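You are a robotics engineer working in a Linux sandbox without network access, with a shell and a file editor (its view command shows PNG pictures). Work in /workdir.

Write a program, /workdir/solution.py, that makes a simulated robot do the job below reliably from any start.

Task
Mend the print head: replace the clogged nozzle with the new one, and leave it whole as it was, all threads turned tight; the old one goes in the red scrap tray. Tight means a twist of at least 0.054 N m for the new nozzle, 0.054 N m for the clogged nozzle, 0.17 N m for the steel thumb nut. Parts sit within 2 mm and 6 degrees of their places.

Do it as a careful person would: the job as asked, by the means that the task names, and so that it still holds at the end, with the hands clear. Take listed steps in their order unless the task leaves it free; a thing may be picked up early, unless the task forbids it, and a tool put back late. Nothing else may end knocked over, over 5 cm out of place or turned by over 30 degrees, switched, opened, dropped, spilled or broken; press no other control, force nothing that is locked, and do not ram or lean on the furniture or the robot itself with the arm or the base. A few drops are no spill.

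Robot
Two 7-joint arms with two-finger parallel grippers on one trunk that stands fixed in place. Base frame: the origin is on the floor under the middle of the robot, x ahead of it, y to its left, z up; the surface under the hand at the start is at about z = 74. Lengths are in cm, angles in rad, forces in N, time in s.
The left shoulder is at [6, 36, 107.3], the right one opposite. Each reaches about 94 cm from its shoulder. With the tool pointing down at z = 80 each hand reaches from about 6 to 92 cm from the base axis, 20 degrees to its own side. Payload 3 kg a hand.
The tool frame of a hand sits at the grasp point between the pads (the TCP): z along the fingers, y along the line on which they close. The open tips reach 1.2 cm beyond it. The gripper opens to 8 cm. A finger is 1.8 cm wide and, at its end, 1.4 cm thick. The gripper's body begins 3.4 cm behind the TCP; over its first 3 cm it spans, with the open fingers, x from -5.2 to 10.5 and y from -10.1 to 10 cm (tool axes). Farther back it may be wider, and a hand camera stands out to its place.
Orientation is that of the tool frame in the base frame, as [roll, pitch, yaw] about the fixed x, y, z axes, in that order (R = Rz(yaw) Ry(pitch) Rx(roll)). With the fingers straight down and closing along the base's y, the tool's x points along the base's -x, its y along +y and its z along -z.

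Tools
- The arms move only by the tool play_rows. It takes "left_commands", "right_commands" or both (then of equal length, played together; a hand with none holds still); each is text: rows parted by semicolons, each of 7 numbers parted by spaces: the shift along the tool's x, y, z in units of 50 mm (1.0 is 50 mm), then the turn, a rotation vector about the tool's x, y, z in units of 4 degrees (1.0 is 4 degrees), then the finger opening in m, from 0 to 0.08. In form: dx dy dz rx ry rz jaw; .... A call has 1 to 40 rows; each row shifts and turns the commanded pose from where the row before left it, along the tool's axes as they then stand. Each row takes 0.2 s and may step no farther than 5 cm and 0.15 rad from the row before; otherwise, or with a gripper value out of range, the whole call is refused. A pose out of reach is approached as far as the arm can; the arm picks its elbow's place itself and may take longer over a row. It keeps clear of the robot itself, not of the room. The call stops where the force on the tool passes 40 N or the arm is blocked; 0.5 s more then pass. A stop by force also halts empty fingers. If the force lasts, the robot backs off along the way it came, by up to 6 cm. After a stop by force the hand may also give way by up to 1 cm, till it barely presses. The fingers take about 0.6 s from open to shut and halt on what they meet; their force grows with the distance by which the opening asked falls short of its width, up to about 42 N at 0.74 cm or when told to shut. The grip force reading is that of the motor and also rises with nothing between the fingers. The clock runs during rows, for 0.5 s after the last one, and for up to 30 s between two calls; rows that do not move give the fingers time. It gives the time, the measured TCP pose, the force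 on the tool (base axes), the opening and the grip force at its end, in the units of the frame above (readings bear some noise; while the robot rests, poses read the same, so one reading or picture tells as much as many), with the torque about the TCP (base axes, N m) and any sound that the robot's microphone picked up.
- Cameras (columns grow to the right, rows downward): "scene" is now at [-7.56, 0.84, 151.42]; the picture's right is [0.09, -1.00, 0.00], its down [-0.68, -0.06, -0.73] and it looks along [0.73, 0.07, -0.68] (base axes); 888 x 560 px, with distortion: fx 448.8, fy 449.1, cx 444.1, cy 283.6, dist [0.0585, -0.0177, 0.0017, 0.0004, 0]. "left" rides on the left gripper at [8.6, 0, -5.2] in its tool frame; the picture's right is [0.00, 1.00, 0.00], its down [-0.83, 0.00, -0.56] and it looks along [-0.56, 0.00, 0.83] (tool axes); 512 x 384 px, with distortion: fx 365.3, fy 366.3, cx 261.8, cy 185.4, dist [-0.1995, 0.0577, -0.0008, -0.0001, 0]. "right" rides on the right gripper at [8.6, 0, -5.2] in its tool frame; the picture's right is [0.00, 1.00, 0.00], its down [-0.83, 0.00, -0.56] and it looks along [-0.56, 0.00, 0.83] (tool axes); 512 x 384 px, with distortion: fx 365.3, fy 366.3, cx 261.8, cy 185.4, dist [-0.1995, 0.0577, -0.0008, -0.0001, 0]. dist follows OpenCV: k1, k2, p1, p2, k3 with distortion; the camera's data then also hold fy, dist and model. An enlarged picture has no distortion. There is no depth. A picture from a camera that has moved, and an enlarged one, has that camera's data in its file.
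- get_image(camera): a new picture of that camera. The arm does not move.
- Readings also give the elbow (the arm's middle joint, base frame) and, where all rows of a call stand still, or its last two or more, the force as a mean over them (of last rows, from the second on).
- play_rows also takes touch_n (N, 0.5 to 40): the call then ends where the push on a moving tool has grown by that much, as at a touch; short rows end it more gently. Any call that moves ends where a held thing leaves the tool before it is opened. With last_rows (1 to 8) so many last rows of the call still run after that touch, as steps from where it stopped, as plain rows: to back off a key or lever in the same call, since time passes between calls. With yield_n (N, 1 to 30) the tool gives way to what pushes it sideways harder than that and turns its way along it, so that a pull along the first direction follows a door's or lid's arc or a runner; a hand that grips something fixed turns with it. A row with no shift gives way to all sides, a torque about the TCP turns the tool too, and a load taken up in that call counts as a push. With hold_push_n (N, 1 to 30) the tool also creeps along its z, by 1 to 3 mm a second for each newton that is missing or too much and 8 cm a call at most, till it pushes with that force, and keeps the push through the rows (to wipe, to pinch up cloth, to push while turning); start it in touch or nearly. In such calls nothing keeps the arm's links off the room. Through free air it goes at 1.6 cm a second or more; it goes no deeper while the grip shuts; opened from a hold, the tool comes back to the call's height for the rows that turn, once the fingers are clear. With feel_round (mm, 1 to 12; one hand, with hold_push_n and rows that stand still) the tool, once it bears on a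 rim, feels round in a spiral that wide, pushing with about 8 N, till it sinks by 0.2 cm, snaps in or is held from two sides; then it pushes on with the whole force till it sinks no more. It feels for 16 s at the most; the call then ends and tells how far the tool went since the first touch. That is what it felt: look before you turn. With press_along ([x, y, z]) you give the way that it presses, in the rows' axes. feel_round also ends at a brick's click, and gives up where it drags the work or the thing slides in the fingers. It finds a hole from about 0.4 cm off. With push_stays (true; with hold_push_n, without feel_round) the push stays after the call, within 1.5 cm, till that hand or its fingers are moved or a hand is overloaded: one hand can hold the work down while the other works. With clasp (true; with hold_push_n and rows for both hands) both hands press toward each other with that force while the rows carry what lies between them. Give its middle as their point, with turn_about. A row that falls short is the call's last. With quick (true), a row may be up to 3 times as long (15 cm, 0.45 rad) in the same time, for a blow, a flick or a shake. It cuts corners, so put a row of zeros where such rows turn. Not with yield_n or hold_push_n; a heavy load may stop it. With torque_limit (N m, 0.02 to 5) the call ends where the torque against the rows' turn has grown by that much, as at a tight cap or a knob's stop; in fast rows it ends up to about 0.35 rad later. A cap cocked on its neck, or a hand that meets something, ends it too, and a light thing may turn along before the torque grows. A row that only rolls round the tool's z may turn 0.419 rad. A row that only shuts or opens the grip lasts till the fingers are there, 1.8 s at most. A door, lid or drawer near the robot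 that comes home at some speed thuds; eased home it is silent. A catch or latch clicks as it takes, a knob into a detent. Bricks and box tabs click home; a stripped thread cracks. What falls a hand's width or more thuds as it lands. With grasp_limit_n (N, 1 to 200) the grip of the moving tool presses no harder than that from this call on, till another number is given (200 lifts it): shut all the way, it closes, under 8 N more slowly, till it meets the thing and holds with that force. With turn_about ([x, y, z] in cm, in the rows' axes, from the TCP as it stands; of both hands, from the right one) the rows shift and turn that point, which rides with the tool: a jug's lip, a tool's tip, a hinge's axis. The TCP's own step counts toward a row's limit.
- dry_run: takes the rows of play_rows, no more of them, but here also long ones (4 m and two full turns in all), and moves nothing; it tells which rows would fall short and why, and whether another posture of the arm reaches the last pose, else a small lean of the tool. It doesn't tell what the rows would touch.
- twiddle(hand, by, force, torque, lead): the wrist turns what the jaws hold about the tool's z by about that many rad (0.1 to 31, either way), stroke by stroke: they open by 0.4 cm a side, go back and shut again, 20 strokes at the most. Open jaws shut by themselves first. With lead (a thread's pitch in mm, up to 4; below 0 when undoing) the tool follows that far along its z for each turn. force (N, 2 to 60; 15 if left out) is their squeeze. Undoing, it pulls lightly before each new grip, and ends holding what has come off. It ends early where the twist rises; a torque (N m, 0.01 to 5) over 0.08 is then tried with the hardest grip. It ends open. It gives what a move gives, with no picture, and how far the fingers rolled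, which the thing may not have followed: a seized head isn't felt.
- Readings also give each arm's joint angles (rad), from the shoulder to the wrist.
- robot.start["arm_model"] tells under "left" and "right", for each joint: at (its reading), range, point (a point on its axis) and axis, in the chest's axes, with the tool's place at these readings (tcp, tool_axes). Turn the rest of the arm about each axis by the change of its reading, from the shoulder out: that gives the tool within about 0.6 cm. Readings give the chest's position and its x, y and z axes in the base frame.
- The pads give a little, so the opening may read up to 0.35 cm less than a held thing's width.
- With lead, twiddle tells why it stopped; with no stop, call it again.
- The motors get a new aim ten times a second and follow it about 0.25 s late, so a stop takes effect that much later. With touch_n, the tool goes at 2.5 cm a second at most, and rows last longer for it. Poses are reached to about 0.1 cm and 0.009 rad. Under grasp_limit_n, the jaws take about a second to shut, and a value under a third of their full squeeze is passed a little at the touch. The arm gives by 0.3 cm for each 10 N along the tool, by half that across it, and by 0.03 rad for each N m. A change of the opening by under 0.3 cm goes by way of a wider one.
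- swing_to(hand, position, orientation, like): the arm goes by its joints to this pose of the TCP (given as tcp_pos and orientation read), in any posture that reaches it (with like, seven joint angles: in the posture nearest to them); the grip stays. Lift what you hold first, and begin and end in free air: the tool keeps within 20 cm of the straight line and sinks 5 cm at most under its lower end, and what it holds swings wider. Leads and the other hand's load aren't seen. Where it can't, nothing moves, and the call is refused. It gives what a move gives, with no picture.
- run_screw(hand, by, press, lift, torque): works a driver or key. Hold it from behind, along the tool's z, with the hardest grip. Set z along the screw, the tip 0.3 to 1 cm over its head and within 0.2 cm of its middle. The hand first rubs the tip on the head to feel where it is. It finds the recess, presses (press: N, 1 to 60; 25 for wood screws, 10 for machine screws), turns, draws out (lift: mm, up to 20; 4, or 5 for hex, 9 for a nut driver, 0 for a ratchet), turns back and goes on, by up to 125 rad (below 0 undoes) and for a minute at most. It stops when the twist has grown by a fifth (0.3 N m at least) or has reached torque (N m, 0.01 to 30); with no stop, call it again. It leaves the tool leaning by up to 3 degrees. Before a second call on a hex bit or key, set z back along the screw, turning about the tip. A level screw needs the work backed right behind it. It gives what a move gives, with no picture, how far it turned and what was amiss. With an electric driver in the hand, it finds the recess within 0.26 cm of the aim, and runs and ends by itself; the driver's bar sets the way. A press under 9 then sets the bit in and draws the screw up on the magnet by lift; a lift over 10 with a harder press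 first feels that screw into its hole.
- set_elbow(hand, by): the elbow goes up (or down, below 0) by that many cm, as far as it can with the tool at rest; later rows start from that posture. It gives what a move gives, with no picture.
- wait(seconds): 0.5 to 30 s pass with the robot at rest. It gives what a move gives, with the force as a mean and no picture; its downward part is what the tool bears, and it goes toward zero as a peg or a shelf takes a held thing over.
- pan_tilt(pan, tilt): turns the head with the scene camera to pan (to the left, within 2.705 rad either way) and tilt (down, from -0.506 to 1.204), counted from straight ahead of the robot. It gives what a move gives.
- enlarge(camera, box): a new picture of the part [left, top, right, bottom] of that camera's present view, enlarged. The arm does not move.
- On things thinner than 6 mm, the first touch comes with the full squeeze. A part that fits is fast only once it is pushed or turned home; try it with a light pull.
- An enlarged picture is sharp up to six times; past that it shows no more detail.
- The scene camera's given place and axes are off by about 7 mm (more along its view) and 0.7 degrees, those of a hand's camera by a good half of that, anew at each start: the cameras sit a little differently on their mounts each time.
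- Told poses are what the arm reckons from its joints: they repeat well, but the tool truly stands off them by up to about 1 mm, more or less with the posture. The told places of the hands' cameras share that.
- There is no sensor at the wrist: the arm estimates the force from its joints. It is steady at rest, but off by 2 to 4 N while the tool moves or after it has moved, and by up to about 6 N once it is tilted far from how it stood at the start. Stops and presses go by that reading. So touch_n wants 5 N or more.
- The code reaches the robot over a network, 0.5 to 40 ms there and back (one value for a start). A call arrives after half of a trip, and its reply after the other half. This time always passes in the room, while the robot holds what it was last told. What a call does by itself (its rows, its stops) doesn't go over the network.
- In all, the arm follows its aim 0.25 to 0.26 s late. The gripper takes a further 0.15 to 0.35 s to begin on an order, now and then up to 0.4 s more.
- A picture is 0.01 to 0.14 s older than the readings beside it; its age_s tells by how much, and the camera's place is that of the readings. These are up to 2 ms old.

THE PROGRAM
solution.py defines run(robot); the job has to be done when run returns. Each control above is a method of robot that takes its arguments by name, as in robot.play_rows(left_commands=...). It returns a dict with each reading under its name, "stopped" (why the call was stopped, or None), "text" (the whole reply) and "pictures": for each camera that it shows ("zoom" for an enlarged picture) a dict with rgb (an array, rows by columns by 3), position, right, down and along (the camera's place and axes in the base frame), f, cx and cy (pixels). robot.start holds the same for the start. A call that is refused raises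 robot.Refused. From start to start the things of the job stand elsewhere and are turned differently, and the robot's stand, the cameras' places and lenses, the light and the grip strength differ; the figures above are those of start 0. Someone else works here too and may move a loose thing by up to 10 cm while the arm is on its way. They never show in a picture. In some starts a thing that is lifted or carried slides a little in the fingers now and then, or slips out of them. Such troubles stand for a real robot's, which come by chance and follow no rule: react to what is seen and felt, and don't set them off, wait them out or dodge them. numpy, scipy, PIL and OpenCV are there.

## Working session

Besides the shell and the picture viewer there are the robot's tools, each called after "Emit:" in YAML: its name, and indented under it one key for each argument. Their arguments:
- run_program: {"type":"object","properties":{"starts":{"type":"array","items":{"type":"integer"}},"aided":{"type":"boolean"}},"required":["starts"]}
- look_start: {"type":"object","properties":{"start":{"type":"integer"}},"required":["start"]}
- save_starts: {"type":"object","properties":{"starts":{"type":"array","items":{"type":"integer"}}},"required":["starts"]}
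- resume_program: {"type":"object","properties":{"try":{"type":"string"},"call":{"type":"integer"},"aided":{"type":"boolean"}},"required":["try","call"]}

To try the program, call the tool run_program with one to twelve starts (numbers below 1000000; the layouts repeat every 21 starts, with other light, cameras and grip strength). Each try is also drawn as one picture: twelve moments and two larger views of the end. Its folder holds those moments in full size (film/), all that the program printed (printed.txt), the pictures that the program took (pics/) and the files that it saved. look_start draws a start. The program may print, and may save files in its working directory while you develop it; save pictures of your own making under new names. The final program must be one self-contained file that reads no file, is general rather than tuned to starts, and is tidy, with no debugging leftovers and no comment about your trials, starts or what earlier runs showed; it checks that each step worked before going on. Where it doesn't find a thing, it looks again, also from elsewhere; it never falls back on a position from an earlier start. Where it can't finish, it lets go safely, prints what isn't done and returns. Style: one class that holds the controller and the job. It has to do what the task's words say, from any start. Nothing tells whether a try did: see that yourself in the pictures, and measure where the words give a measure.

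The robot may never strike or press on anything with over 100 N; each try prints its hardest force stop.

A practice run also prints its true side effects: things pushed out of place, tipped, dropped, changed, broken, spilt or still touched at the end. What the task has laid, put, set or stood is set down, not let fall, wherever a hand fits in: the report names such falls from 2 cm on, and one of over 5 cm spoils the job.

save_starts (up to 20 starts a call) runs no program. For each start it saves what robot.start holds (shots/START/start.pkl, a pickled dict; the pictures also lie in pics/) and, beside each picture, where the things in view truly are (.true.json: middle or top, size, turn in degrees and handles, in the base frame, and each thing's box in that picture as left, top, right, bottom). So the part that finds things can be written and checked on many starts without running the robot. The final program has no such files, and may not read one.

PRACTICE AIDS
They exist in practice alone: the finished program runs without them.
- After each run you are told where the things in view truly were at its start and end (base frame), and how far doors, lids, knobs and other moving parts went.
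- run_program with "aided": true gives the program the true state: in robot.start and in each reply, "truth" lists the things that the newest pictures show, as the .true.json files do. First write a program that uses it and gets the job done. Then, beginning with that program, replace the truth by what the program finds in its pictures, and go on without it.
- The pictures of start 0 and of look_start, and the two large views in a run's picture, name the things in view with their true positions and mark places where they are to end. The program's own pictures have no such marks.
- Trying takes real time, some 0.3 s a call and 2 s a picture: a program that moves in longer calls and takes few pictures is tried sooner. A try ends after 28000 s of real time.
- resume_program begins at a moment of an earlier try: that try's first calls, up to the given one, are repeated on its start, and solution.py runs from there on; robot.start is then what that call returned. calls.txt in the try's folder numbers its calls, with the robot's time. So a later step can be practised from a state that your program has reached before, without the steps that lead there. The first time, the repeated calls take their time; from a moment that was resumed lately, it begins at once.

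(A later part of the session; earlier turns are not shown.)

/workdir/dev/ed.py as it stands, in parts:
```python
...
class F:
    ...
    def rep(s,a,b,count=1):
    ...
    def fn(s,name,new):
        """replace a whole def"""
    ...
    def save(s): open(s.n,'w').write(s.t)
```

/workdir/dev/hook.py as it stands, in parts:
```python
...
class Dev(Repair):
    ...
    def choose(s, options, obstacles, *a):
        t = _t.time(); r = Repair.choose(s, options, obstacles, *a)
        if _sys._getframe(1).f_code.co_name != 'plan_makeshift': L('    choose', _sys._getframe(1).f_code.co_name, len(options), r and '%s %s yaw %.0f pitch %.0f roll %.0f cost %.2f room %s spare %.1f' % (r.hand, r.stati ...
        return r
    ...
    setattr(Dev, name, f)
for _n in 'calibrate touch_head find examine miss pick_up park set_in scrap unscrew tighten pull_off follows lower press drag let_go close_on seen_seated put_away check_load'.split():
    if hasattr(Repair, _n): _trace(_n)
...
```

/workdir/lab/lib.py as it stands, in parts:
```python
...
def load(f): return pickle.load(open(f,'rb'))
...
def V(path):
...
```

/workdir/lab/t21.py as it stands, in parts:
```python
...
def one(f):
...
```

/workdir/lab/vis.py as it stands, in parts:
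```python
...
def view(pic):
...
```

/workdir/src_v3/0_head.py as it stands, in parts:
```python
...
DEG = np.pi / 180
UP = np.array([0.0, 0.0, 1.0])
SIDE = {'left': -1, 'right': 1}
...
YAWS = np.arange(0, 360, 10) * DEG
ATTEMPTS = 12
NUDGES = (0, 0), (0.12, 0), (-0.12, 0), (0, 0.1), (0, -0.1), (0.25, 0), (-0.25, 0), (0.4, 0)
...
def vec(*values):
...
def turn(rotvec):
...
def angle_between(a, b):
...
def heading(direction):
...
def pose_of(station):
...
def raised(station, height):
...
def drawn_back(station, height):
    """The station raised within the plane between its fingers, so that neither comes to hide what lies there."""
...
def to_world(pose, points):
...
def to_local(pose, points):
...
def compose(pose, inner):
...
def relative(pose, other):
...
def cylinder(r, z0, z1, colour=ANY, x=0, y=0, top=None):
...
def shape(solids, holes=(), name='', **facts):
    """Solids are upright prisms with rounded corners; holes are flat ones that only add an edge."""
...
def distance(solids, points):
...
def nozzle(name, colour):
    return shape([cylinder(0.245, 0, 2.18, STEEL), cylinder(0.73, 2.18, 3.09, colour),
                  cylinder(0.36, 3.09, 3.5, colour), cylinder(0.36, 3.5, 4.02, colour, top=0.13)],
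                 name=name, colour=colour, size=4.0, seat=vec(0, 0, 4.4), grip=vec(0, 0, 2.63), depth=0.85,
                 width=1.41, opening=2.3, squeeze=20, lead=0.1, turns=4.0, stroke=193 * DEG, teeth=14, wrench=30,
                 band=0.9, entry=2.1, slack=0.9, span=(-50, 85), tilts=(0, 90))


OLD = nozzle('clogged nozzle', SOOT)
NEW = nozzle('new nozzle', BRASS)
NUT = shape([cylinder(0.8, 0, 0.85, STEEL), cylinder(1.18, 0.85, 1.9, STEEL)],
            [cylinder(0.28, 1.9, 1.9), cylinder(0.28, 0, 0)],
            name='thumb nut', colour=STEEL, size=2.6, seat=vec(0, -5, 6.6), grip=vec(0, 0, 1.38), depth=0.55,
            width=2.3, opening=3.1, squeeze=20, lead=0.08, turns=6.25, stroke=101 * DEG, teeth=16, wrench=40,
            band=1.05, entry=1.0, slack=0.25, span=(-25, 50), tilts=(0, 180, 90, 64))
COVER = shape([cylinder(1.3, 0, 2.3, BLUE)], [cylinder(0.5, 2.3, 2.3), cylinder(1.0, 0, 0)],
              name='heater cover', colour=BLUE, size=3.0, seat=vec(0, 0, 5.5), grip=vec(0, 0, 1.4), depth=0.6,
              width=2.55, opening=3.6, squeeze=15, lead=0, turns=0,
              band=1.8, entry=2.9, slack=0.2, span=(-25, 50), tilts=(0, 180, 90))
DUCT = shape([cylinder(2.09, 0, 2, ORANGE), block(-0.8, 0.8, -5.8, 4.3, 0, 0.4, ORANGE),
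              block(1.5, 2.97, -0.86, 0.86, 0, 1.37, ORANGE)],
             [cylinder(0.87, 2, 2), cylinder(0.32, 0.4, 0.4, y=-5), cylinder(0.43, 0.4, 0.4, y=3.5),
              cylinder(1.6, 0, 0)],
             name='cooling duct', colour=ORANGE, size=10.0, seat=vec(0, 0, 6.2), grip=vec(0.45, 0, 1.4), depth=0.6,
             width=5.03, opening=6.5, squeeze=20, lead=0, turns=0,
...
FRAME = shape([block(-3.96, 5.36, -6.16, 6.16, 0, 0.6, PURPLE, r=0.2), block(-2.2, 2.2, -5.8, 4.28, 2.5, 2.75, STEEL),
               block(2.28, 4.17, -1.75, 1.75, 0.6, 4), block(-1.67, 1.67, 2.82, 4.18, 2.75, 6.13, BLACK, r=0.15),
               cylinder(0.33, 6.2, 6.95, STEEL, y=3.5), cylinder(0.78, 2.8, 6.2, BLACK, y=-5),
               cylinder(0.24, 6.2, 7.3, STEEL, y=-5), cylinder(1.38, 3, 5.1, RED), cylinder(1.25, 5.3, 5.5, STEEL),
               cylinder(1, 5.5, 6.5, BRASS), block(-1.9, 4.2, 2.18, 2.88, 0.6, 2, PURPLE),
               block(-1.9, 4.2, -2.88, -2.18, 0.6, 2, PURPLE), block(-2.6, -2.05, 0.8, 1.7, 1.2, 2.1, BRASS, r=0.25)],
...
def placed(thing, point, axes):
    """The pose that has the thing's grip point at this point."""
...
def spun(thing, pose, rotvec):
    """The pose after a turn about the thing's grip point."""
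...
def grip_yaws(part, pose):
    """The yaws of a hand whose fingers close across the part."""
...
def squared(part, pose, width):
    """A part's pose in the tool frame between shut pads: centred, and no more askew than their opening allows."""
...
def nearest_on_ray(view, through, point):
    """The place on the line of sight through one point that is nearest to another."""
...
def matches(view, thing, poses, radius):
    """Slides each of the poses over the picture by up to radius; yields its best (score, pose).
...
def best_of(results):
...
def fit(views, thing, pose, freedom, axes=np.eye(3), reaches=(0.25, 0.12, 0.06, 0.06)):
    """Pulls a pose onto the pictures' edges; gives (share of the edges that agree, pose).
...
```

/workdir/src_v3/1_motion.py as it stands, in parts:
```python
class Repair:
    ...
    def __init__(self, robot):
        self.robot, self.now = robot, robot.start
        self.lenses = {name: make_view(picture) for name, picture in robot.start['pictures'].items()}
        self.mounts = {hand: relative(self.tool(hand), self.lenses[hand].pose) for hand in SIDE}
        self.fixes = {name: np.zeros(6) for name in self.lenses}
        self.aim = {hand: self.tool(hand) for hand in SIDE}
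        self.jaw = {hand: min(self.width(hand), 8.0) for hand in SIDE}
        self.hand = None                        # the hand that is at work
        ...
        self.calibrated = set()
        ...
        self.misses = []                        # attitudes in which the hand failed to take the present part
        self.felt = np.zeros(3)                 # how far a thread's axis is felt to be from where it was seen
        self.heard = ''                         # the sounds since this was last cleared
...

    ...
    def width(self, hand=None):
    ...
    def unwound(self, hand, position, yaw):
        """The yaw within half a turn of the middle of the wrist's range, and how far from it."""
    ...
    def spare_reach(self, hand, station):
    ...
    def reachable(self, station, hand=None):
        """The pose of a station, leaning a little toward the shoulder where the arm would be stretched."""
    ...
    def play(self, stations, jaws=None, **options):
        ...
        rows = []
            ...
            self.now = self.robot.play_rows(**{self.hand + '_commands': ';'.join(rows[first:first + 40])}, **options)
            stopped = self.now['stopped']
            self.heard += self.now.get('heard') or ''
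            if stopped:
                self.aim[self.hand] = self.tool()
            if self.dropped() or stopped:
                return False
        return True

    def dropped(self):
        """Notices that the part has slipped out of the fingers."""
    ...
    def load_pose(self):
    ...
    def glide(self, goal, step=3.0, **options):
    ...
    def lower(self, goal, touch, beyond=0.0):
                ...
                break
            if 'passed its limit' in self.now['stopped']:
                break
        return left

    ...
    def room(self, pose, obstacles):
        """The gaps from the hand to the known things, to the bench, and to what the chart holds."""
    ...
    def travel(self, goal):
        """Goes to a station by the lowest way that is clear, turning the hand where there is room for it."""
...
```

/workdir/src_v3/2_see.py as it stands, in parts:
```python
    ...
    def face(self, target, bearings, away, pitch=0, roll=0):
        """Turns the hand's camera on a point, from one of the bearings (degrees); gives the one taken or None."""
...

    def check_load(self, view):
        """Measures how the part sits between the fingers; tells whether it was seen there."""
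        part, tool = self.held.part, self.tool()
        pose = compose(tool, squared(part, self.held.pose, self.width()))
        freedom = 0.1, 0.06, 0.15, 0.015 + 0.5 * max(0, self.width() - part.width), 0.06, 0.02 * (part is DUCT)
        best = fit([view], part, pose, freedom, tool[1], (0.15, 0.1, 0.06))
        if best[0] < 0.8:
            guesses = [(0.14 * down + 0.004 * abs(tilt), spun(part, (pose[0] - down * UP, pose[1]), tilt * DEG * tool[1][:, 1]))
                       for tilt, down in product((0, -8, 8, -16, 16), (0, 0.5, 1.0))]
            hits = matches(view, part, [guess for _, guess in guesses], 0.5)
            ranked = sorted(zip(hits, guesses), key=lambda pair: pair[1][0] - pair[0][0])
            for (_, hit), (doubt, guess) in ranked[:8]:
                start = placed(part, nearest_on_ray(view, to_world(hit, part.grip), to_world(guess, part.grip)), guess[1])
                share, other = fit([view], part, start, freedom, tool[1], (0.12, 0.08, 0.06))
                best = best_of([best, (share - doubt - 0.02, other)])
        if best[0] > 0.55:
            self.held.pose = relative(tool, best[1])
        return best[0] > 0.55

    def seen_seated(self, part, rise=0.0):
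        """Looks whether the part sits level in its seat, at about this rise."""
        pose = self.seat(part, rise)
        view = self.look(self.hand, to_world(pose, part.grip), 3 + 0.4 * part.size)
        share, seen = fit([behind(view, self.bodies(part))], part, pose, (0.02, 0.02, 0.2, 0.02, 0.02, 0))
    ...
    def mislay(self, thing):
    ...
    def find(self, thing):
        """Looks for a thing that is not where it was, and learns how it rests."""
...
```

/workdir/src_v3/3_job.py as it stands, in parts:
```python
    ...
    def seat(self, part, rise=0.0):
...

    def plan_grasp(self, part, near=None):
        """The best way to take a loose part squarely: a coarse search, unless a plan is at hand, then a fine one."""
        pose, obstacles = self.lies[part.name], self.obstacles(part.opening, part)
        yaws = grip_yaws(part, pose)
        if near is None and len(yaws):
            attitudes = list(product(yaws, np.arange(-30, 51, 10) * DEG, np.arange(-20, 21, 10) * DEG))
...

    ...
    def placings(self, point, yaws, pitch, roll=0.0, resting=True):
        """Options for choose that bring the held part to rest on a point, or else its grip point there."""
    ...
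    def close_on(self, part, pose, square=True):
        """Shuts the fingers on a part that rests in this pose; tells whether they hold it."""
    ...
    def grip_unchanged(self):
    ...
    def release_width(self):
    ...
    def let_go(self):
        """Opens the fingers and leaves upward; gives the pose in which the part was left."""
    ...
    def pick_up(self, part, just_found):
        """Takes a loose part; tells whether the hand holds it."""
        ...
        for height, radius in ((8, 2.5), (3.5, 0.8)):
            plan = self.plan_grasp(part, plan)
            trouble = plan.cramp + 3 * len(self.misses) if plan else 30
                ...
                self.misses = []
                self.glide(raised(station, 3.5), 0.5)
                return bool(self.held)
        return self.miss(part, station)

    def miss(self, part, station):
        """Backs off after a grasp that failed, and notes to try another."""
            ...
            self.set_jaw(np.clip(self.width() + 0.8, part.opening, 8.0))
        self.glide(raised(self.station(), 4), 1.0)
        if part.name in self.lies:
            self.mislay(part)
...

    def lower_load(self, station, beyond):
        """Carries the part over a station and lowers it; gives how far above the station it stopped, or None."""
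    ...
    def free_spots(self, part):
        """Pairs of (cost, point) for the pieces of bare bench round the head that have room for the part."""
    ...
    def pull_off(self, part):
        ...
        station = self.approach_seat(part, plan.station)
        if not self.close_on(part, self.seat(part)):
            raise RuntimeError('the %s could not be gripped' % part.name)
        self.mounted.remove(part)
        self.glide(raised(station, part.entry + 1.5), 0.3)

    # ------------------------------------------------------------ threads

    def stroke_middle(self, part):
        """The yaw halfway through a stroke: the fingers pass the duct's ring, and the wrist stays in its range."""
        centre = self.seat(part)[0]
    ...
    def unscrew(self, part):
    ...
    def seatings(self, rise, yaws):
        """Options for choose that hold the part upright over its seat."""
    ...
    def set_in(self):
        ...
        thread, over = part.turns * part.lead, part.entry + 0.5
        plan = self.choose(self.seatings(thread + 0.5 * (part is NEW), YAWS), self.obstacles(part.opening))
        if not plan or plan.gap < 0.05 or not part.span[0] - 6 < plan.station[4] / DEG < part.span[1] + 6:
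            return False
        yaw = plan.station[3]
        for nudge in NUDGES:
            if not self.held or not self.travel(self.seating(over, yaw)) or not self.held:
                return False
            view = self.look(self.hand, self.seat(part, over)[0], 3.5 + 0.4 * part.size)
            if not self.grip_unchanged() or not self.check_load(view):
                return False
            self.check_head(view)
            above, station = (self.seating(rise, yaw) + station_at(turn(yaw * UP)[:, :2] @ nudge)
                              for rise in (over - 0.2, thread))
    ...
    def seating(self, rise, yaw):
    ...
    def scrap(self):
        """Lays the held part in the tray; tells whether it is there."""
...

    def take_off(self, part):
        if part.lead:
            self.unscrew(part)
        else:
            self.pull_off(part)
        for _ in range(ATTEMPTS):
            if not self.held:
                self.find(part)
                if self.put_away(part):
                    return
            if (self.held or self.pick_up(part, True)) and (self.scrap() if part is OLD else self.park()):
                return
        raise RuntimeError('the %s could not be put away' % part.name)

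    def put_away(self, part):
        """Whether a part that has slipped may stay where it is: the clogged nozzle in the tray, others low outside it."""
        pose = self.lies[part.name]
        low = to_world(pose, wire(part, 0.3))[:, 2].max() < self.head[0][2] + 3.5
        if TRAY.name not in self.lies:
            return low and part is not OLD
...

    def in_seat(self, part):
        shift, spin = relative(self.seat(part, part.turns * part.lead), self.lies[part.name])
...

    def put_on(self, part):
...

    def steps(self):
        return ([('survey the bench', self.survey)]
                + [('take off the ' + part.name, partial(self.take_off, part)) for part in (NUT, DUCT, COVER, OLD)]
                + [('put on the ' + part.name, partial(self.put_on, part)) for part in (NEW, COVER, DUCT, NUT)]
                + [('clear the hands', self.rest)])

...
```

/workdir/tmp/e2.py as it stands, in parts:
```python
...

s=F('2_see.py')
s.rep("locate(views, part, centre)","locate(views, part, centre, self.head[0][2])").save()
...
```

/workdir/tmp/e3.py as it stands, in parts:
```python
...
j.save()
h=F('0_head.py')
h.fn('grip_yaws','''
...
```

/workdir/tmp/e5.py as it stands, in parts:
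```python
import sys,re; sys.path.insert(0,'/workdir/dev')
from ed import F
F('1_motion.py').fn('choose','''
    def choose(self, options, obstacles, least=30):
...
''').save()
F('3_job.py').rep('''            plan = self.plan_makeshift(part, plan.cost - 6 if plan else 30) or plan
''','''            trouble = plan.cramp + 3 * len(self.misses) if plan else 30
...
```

```bash
cd /workdir && cat > tmp/e1.py <<'E'
import sys; sys.path.insert(0,'/workdir/dev')
from ed import F
F('0_head.py').rep("span=(-50, 85)","span=(-50, 75)").save()
m=F('1_motion.py')
m.rep("""        self.felt = np.zeros(3)                 #""","""        self.limits = {hand: [] for hand in SIDE}   # poses at which each arm has come to the end of a joint
        self.felt = np.zeros(3)                 #""")
m.rep("""            stopped = self.now['stopped']
            self.heard += self.now.get('heard') or ''
            if stopped:
                self.aim[self.hand] = self.tool()
""","""            self.heard += self.now.get('heard') or ''
            short = [why for key, why in self.now.items() if 'out of reach' in key]
            stopped = self.now['stopped'] or short
            if stopped:
                self.aim[self.hand] = self.tool()
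            if any('at its end' in why for why in short):
                self.limits[self.hand].append(self.tool())
""")
m.rep("""            if 'passed its limit' in self.now['stopped']:
""","""            if 'passed its limit' in (self.now['stopped'] or ''):
""")
m.fn('choose','''
    def strain(self, hand, station):
        """How much a station asks of the arm; one that it cannot reach is infinitely far."""
        (position, axes), spare = pose_of(station), self.spare_reach(hand, station)
        twist = self.unwound(hand, position, station[3])[1]
        if spare < -0.4 or twist > 155 * DEG:
            return np.inf
        return (0.3 * max(0, 1.5 - spare) + 3 * max(0, twist - 2.3)
                + sum(10 * max(0, 1 - angle_between(axes, limit[1]) / 0.6 - np.linalg.norm(position - limit[0]) / 40)
                      for limit in self.limits[hand]))

    def choose(self, options, obstacles, least=30):
        """The best of (cost, hand, station, extra) once the cramp, which is the want of room and reach, is added.

        The way down to the station has to be clear as well.
        """
        best = None
        for cost, hand, station, extra in sorted(options, key=lambda option: option[0]):
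            if cost >= least:
                break
            station[3] = self.unwound(hand, station[:3], station[3])[0]
            cramp = strain = self.strain(hand, station)
            gaps = np.full(3, np.inf)
            for height in (0, 2, 4):
                if cost + cramp < least:
                    gaps = np.minimum(gaps, self.room(self.reachable(drawn_back(station, height), hand), obstacles))
                    cramp = strain + np.maximum(0, (0.9, 0.15, 1.3) - gaps) ** (2, 1, 2) @ (5, 40, 2)
            if cost + cramp < least:
                least = cost + cramp
                best = Record(hand=hand, station=station, extra=extra, cost=least, cramp=cramp, known=gaps[0],
                              gap=gaps[:2].min())
        return best
''')
m.save()
s=F('2_see.py')
s.fn('check_load','''
    def check_load(self, view):
        """Measures how the part sits between the fingers; tells whether it was seen there."""
        part, tool = self.held.part, self.tool()
        pose, excess = compose(tool, squared(part, self.held.pose, self.width())), max(0, self.width() - part.width)
        freedom = 0.1, 0.06, 0.15, 0.015 + 0.5 * excess, 0.06, 0.02 * (part is DUCT)
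        best = fit([view], part, pose, freedom, tool[1], (0.15, 0.1, 0.06))
        if best[0] < 0.8:
            eye = to_local(pose, view.pose[0])
            tilts = (0, -8, 8, -16, 16) if np.hypot(*eye[:2]) > 0.45 * abs(eye[2]) else (0,)
            guesses = [(0.14 * down + 0.004 * np.hypot(skew, tilt),
                        spun(part, (pose[0] - down * UP, pose[1]), tool[1] @ vec(skew, tilt, 0) * DEG))
                       for skew, tilt, down in product((0, -8, 8) if excess > 0.1 else (0,), tilts, (0, 0.5, 1.0))]
            hits = matches(view, part, [guess for _, guess in guesses], 0.5)
            ranked = sorted(zip(hits, guesses), key=lambda pair: pair[1][0] - pair[0][0])
            for (_, hit), (doubt, guess) in ranked[:8]:
                centre = nearest_on_ray(view, to_world(hit, part.grip), to_world(guess, part.grip))
                share, other = fit([view], part, placed(part, centre, guess[1]), freedom, tool[1], (0.12, 0.08, 0.06))
                best = best_of([best, (share - doubt - 0.02, other)])
        if best[0] > 0.55:
            self.held.pose = relative(tool, best[1])
        return best[0] > 0.55
''')
s.save()
j=F('3_job.py')
j.rep("""    def plan_grasp(self, part, near=None):
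        \"\"\"The best way to take a loose part squarely: a coarse search, unless a plan is at hand, then a fine one.\"\"\"
        pose, obstacles = self.lies[part.name], self.obstacles(part.opening, part)
        yaws = grip_yaws(part, pose)
""","""    def plan_grasp(self, part, pose, near=None):
        \"\"\"The best way to take a loose part squarely: a coarse search, unless a plan is at hand, then a fine one.\"\"\"
        obstacles, yaws = self.obstacles(part.opening, part), grip_yaws(part, pose)
""")
j.rep("plan = self.plan_grasp(part, plan)","plan = self.plan_grasp(part, self.lies[part.name], plan)")
j.rep("""                self.glide(raised(station, 3.5), 0.5)
                return bool""","""                self.glide(drawn_back(station, 3.5), 0.5)
                return bool""")
j.rep("""        self.glide(raised(self.station(), 4), 1.0)
        if part.name in self.lies:""","""        self.glide(drawn_back(self.station(), 4), 1.0)
        if part.name in self.lies:""")
j.fn('park','''
    def plan_park(self):
        """Where and how to leave the held part; a nozzle that has to lie is turned so that it is easy to take again."""
        part, leans = self.held.part, np.array(self.leans())
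        spots, obstacles = self.free_spots(part)[:100], self.obstacles(self.release_width())

        def best(yaws):
            return self.choose([(cost + more + 6 * np.abs(lean - leans[0]).sum(), *rest)
                                for (cost, spot), lean in product(spots, leans) if -0.9 < lean[0] < 1.45
                                for more, *rest in self.placings(spot, yaws, *lean)], obstacles)

        def left_by(plan):
            return compose(pose_of(plan.station), self.held.pose)

        def with_next_grasp(plan):
            grasp = self.plan_grasp(part, left_by(plan))
            return plan.cost + 2 * (grasp.cost if grasp else 30)

        plan = best(YAWS)
        if plan and part is NEW and left_by(plan)[1][2, 2] < 0.5:
            plan = min([plan, *filter(None, map(best, YAWS[::3, None]))], key=with_next_grasp)
        if plan is None or plan.gap < 0:
            raise RuntimeError('there is no room to put the %s down' % part.name)
        return plan

    def park(self):
        """Sets the held part on free bench and tells whether it stands there."""
        part, left = self.held.part, self.lower_load(self.plan_park().station, 0.8)
        if left is None:
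            return False
        sure = self.grip_unchanged() and abs(left) < 0.5 and self.load_pose()[1][2, 2] > np.cos(0.1)
        position, axes = self.let_go()
        self.lies[part.name] = np.r_[position[:2], self.head[0][2]], turn(heading(axes[:, 0]) * UP)
        if not sure:
            self.mislay(part)
        return sure
''')
j.rep("""        if not self.close_on(part, self.seat(part)):
            raise RuntimeError('the %s could not be gripped' % part.name)
        self.mounted.remove(part)
        self.glide(raised(station, part.entry + 1.5), 0.3)
""","""        self.mounted.remove(part)
        self.lies[part.name] = self.seat(part)
        if self.close_on(part, self.seat(part)):
            self.glide(raised(station, part.entry + 1.5), 0.3)
        else:
            self.miss(part, station)
""")
j.rep("""        plan = self.choose(self.seatings(thread + 0.5 * (part is NEW), YAWS), self.obstacles(part.opening))
        if not plan or plan.gap < 0.05 or not part.span[0] - 6 < plan.station[4] / DEG < part.span[1] + 6:
            return False
        yaw = plan.station[3]
        for nudge in NUDGES:
            if not self.held or not self.travel(self.seating(over, yaw)) or not self.held:
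                return False
            view""","""        for nudge in NUDGES:
            plan = self.held and self.choose(self.seatings(thread + 0.5 * (part is NEW), YAWS), self.obstacles(part.opening))
            if not plan or plan.gap < 0.05 or not part.span[0] - 6 < plan.station[4] / DEG < part.span[1] + 6:
                return False
            yaw = plan.station[3]
            if not self.travel(self.seating(over, yaw)) or not self.held:
                continue
            view""")
j.fn('take_off','''
    def take_off(self, part):
        if part.lead:
            self.unscrew(part)
        else:
            self.pull_off(part)
        self.put_aside(part)

    def put_aside(self, part):
        """Brings the clogged nozzle to the tray, or another part to free bench, from the hand or from where it lies."""
        for _ in range(ATTEMPTS):
            if not self.held and part.name not in self.lies:
                self.find(part)
                if self.may_stay(part):
                    return
            if (self.held or self.pick_up(part, True)) and (self.scrap() if part is OLD else self.park()):
                return
        raise RuntimeError('the %s could not be put away' % part.name)
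''')
j.rep("def put_away(self, part):","def may_stay(self, part):")
j.rep("""    def in_seat(self, part):""","""    def clear_head(self):
        \"\"\"Moves a nut that has slipped close to the head onto free bench, while no duct is in the way.\"\"\"
        if distance(FRAME.solids, to_local(self.head, to_world(self.lies[NUT.name], NUT.grip))) < 2.5:
            self.put_aside(NUT)

    def in_seat(self, part):""")
j.rep("""    def steps(self):""","""    def inspect(self):
        \"\"\"Looks whether the duct, which lay loose till the nut went on, is still in its seat; if not, puts it back.\"\"\"
        for _ in range(2):
            if self.face(self.seat(DUCT)[0], (0, 40, -40, 80), 20) is not None and self.seen_seated(DUCT):
                return
            self.take_off(NUT)
            self.mounted.remove(DUCT)
            self.put_on(DUCT)
            self.put_on(NUT)
        raise RuntimeError('the cooling duct is not seen in its seat')

    def steps(self):""")
j.rep("""                + [('put on the ' + part.name""","""                + [('clear the bench round the head', self.clear_head)]
                + [('put on the ' + part.name""")
j.rep("[('clear the hands', self.rest)]","[('check the head', self.inspect), ('clear the hands', self.rest)]")
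j.save()
E
python3 tmp/e1.py && sed -i "s/seen_seated put_away check_load/seen_seated may_stay check_load put_aside/; s/if _sys._getframe(1).f_code.co_name != 'plan_makeshift': L/if _sys._getframe(1).f_code.co_name != 'plan_makeshift' and _sys._getframe(2).f_code.co_name != 'with_next_grasp' and (len(options) > 500 or _sys._getframe(1).f_code.co_name != 'best'): L/" dev/hook.py && sed -i "s/put_away/may_stay/" dev/lg.sh && python3 lab/t21.py '039_start44' '040_start6[45]' '040_start52' 2>&1 | cut -c1-170
```

```text
039_start44/view_170 nozzle pitch -17 ok 1 first 0.61 best 0.83 n 9 moved [-0.03 -0.08 -0.01] err [ 0.05 -0.09  0.04] tilt 7/9 2.1s
039_start44/view_178 nozzle pitch -17 ok 1 first 0.62 best 0.75 n 9 moved [-0.01 -0.01 -0.02] err [ 0.12 -0.1  -0.02] tilt 3/7 1.2s
039_start44/view_186 nozzle pitch -19 ok 1 first 0.57 best 0.84 n 9 moved [ 0.14 -0.01  0.04] err [0.26 0.02 0.04] tilt 9/9 1.2s
039_start44/view_194 nozzle pitch -20 ok 1 first 0.62 best 0.90 n 9 moved [ 0.02 -0.04  0.08] err [ 0.1  -0.04  0.01] tilt 9/9 0.7s
039_start44/view_376 nut pitch 49 ok 1 first 0.84 best 0.84 n 1 moved [ 0.03 -0.02  0.  ] err [ 0.1  -0.13  0.04] tilt 1/3 0.1s
040_start52/view_510 cover pitch -0 ok 1 first 0.69 best 0.93 n 9 moved [ 0.   -0.06  0.14] err [0.03 0.04 0.04] tilt 1/1 1.7s
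040_start52/view_658 nut pitch 44 ok 1 first 0.71 best 0.86 n 4 moved [ 0.1   0.13 -0.02] err [0.12 0.09 0.01] tilt 0/1 0.6s
040_start64/view_337 nut pitch 49 ok 1 first 0.78 best 0.78 n 4 moved [ 0.03  0.16 -0.  ] err [-0.03  0.05 -0.06] tilt 2/2 0.7s
040_start65/view_185 nozzle pitch -20 ok 1 first 0.48 best 0.85 n 9 moved [-0.01  0.13  0.05] err [-0.22  0.08  0.02] tilt 1/2 0.6s
040_start65/view_243 cover pitch 55 ok 0 first 0.55 best 0.60 n 4 moved [0. 0. 0.] err [-0.01  0.09  0.14] tilt 0/2 0.2s
040_start65/view_417 nut pitch 55 ok 1 first 0.68 best 0.86 n 4 moved [-0.05  0.15  0.  ] err [ 0.01 -0.06 -0.27] tilt 0/2 0.3s
```

```bash
cd /workdir && python3 lab/t22.py 40/65:243 40/65:417 40/64:337; dev/lg.sh 040_start65 6 170 7 | tail -22
```

```text
== 6 put on the COVER #227 t514 real 640
 choose plan_grasp 324 right [60.5 -12.4 75.8] yaw 219 pitch -30 roll 0 cost 3.6 room [0.6 0.3 3. ] spare 9.5
 choose plan_grasp 90 right [60.6 -12.3 75.9] yaw 219 pitch -35 roll 0 cost 3.2 room [0.7 0.1 3. ] spare 7.4
 fit look COVER v230 0.8 [60.2 -12.7 75.3] yaw 39 tilt 90.0 TRUE ([60.2, -12.9, 75.3], -51.0, 90)
 search verify COVER 0.76
 choose plan_grasp 90 right [60.7 -12.2 75.9] yaw 219 pitch -35 roll 0 cost 3.2 room [0.8 0.1 3. ] spare 7.3
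 fit look COVER v233 0.7 [60.2 -12.6 75.3] yaw 39 tilt 90.0 TRUE ([60.2, -12.9, 75.3], -51.0, 90)
 search verify COVER 0.70
 choose set_in 36 right [75.7 -8.2 81.4 ] yaw 110 pitch 55 roll 0 cost 0.3 room [0.7 5.7 3. ] spare 2.0
 fit check_load COVER v243 0.5 [75.9 -8.8 83.8] yaw -158 tilt 2.4 TRUE ([76.0, -9.0, 83.8], 127.0, 2)
 < lower 1.04
 #249 t551 press f [75.75, -8.33, 81.5] F [1.6, -3.0, 4.2] w 2.5 T -0.0 stopped in row 2 (right hand): it sank and bears again, or is held from two sides; the commanded p
 fit seen_seated COVER v252 0.9 [75.8 -8.8 80.5] yaw -90 tilt 0.6 TRUE ([76.0, -9.0, 80.7], 124.0, 0)
 < set_in True
== 7 put on the DUCT #252 t553 real 676
```

View /workdir/tmp/m.png

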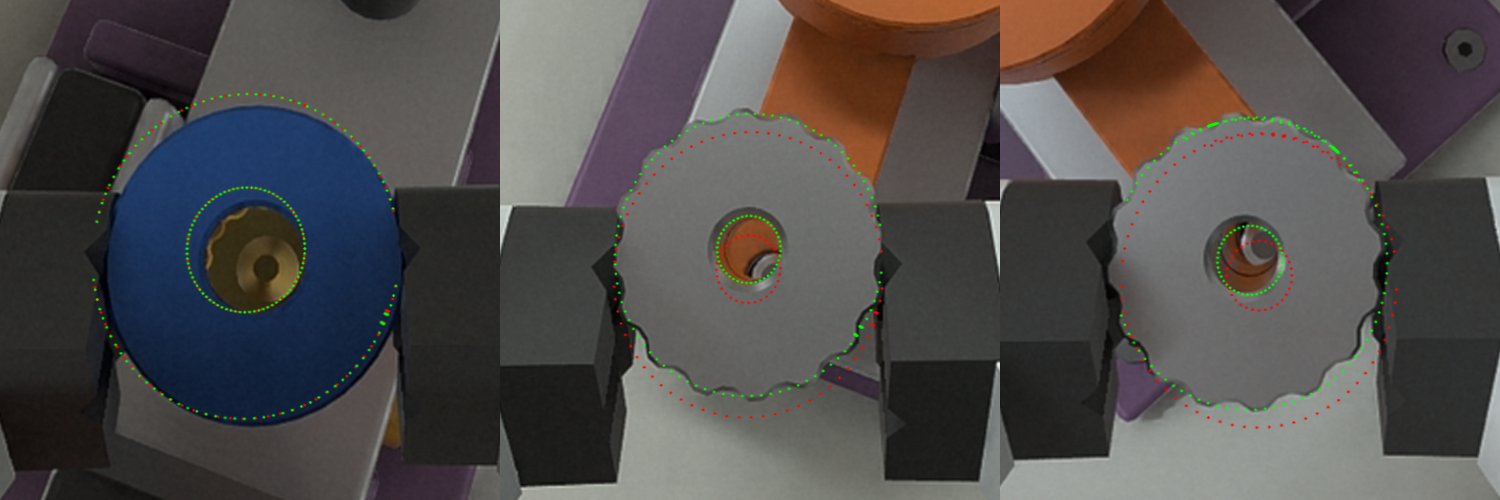

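```bash
cd /workdir && cat > lab/t30.py <<'E'
exec(open('/workdir/lab/lib.py').read())
import collections
res=collections.defaultdict(list)
for f in sorted(glob.glob('runs/040_start6*/fit_*_heater.pkl'))+sorted(glob.glob('runs/040_start5*/fit_*_heater.pkl')):
    thing,p0,p1,a,k,vp,bl=load(f); n=f.split('_')[-2]
    v=V(f.rsplit('/',1)[0]+f'/view_{n}.pkl'); v.blockers=bl
    if p1[1][2,2]<0.95: continue
    for r in (0.38,0.41,0.44,0.47,0.5):
        t=shape(COVER.solids,[cylinder(r,2.3,2.3),cylinder(1.0,0,0)],size=3.0,grip=COVER.grip)
        res[r].append(fit([v],t,p1,(0.1,0.1,0.1,0.02,0.02,0),reaches=(0.12,0.06,0.06))[0])
for r in res: print(r,np.mean(res[r]),np.min(res[r]),len(res[r]))
E
python3 lab/t30.py
```

```text
0.38 0.8930829833067812 0.051643192488262914 34
0.41 0.9194326888605515 0.055299539170506916 34
0.44 0.9208464960412924 0.07239819004524888 34
0.47 0.8941436733125299 0.07111111111111111 34
0.5 0.8369357696961783 0.08296943231441048 34
```

```bash
cd /workdir && sed -i 's/cylinder(0.5, 2.3, 2.3)/cylinder(0.425, 2.3, 2.3)/' src/0_head.py && cat > lab/t30.py <<'E'
exec(open('/workdir/lab/lib.py').read())
import collections
def sweep(key,part,which,row,cols,deltas,upright=True):
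    res=collections.defaultdict(list)
    for f in sorted(glob.glob(f'runs/040_start[56]*/fit_*_{key}.pkl'))[::2]:
        thing,p0,p1,a,k,vp,bl=load(f); n=f.split('_')[-2]
        v=V(f.rsplit('/',1)[0]+f'/view_{n}.pkl'); v.blockers=bl
        if (p1[1][2,2]<0.95) == upright: continue
        for d in deltas:
            t=Record(**vars(part)); arr=getattr(t,which).copy(); arr[row,cols]+=d; setattr(t,which,arr)
            res[d].append(fit([v],t,p1,(0.1,0.1,0.1,0.02,0.02,0),reaches=(0.12,0.06,0.06))[0])
    print(key,which,row,cols,len(res[0]),{d:round(float(np.mean(res[d])),3) for d in res})
D=(-0.08,-0.04,0,0.04,0.08)
sweep('thumb',NUT,'holes',0,[4,5],D); sweep('thumb',NUT,'solids',1,[4,5],D); sweep('thumb',NUT,'solids',0,[4,5],D)
sweep('heater',COVER,'solids',0,[4,5],D)
sweep('cooling',DUCT,'holes',0,[4,5],D);sweep('cooling',DUCT,'holes',1,[4,5],D);sweep('cooling',DUCT,'holes',2,[4,5],D)
E
python3 lab/t30.py; python3 lab/t21.py '040_start65'
```

```text
thumb holes 0 [4, 5] 41 {-0.08: 0.783, -0.04: 0.793, 0: 0.818, 0.04: 0.821, 0.08: 0.828}
thumb solids 1 [4, 5] 41 {-0.08: 0.677, -0.04: 0.765, 0: 0.818, 0.04: 0.771, 0.08: 0.638}
thumb solids 0 [4, 5] 41 {-0.08: 0.797, -0.04: 0.824, 0: 0.818, 0.04: 0.788, 0.08: 0.766}
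heater solids 0 [4, 5] 17 {-0.08: 0.667, -0.04: 0.901, 0: 0.943, 0.04: 0.932, 0.08: 0.652}
cooling holes 0 [4, 5] 19 {-0.08: 0.933, -0.04: 0.941, 0: 0.911, 0.04: 0.921, 0.08: 0.893}
cooling holes 1 [4, 5] 19 {-0.08: 0.907, -0.04: 0.911, 0: 0.911, 0.04: 0.89, 0.08: 0.863}
cooling holes 2 [4, 5] 19 {-0.08: 0.9, -0.04: 0.906, 0: 0.911, 0.04: 0.911, 0.08: 0.902}
040_start65/view_185 nozzle pitch -20 ok 1 first 0.48 best 0.85 n 9 moved [-0.01  0.13  0.05] err [-0.22  0.08  0.02] tilt 1/2 0.3s
040_start65/view_243 cover pitch 55 ok 1 first 0.99 best 0.99 n 1 moved [-0.09  0.04 -0.15] err [-0.1   0.13 -0.01] tilt 1/2 0.1s
040_start65/view_417 nut pitch 55 ok 1 first 0.68 best 0.86 n 4 moved [-0.05  0.15  0.  ] err [ 0.01 -0.06 -0.27] tilt 0/2 0.1s
```

```bash
cd /workdir && sed -i 's/cylinder(0.87, 2, 2)/cylinder(0.82, 2, 2)/' src/0_head.py && python3 dev/build.py drops=0.2 seed=2
```

```text
(no output)
```

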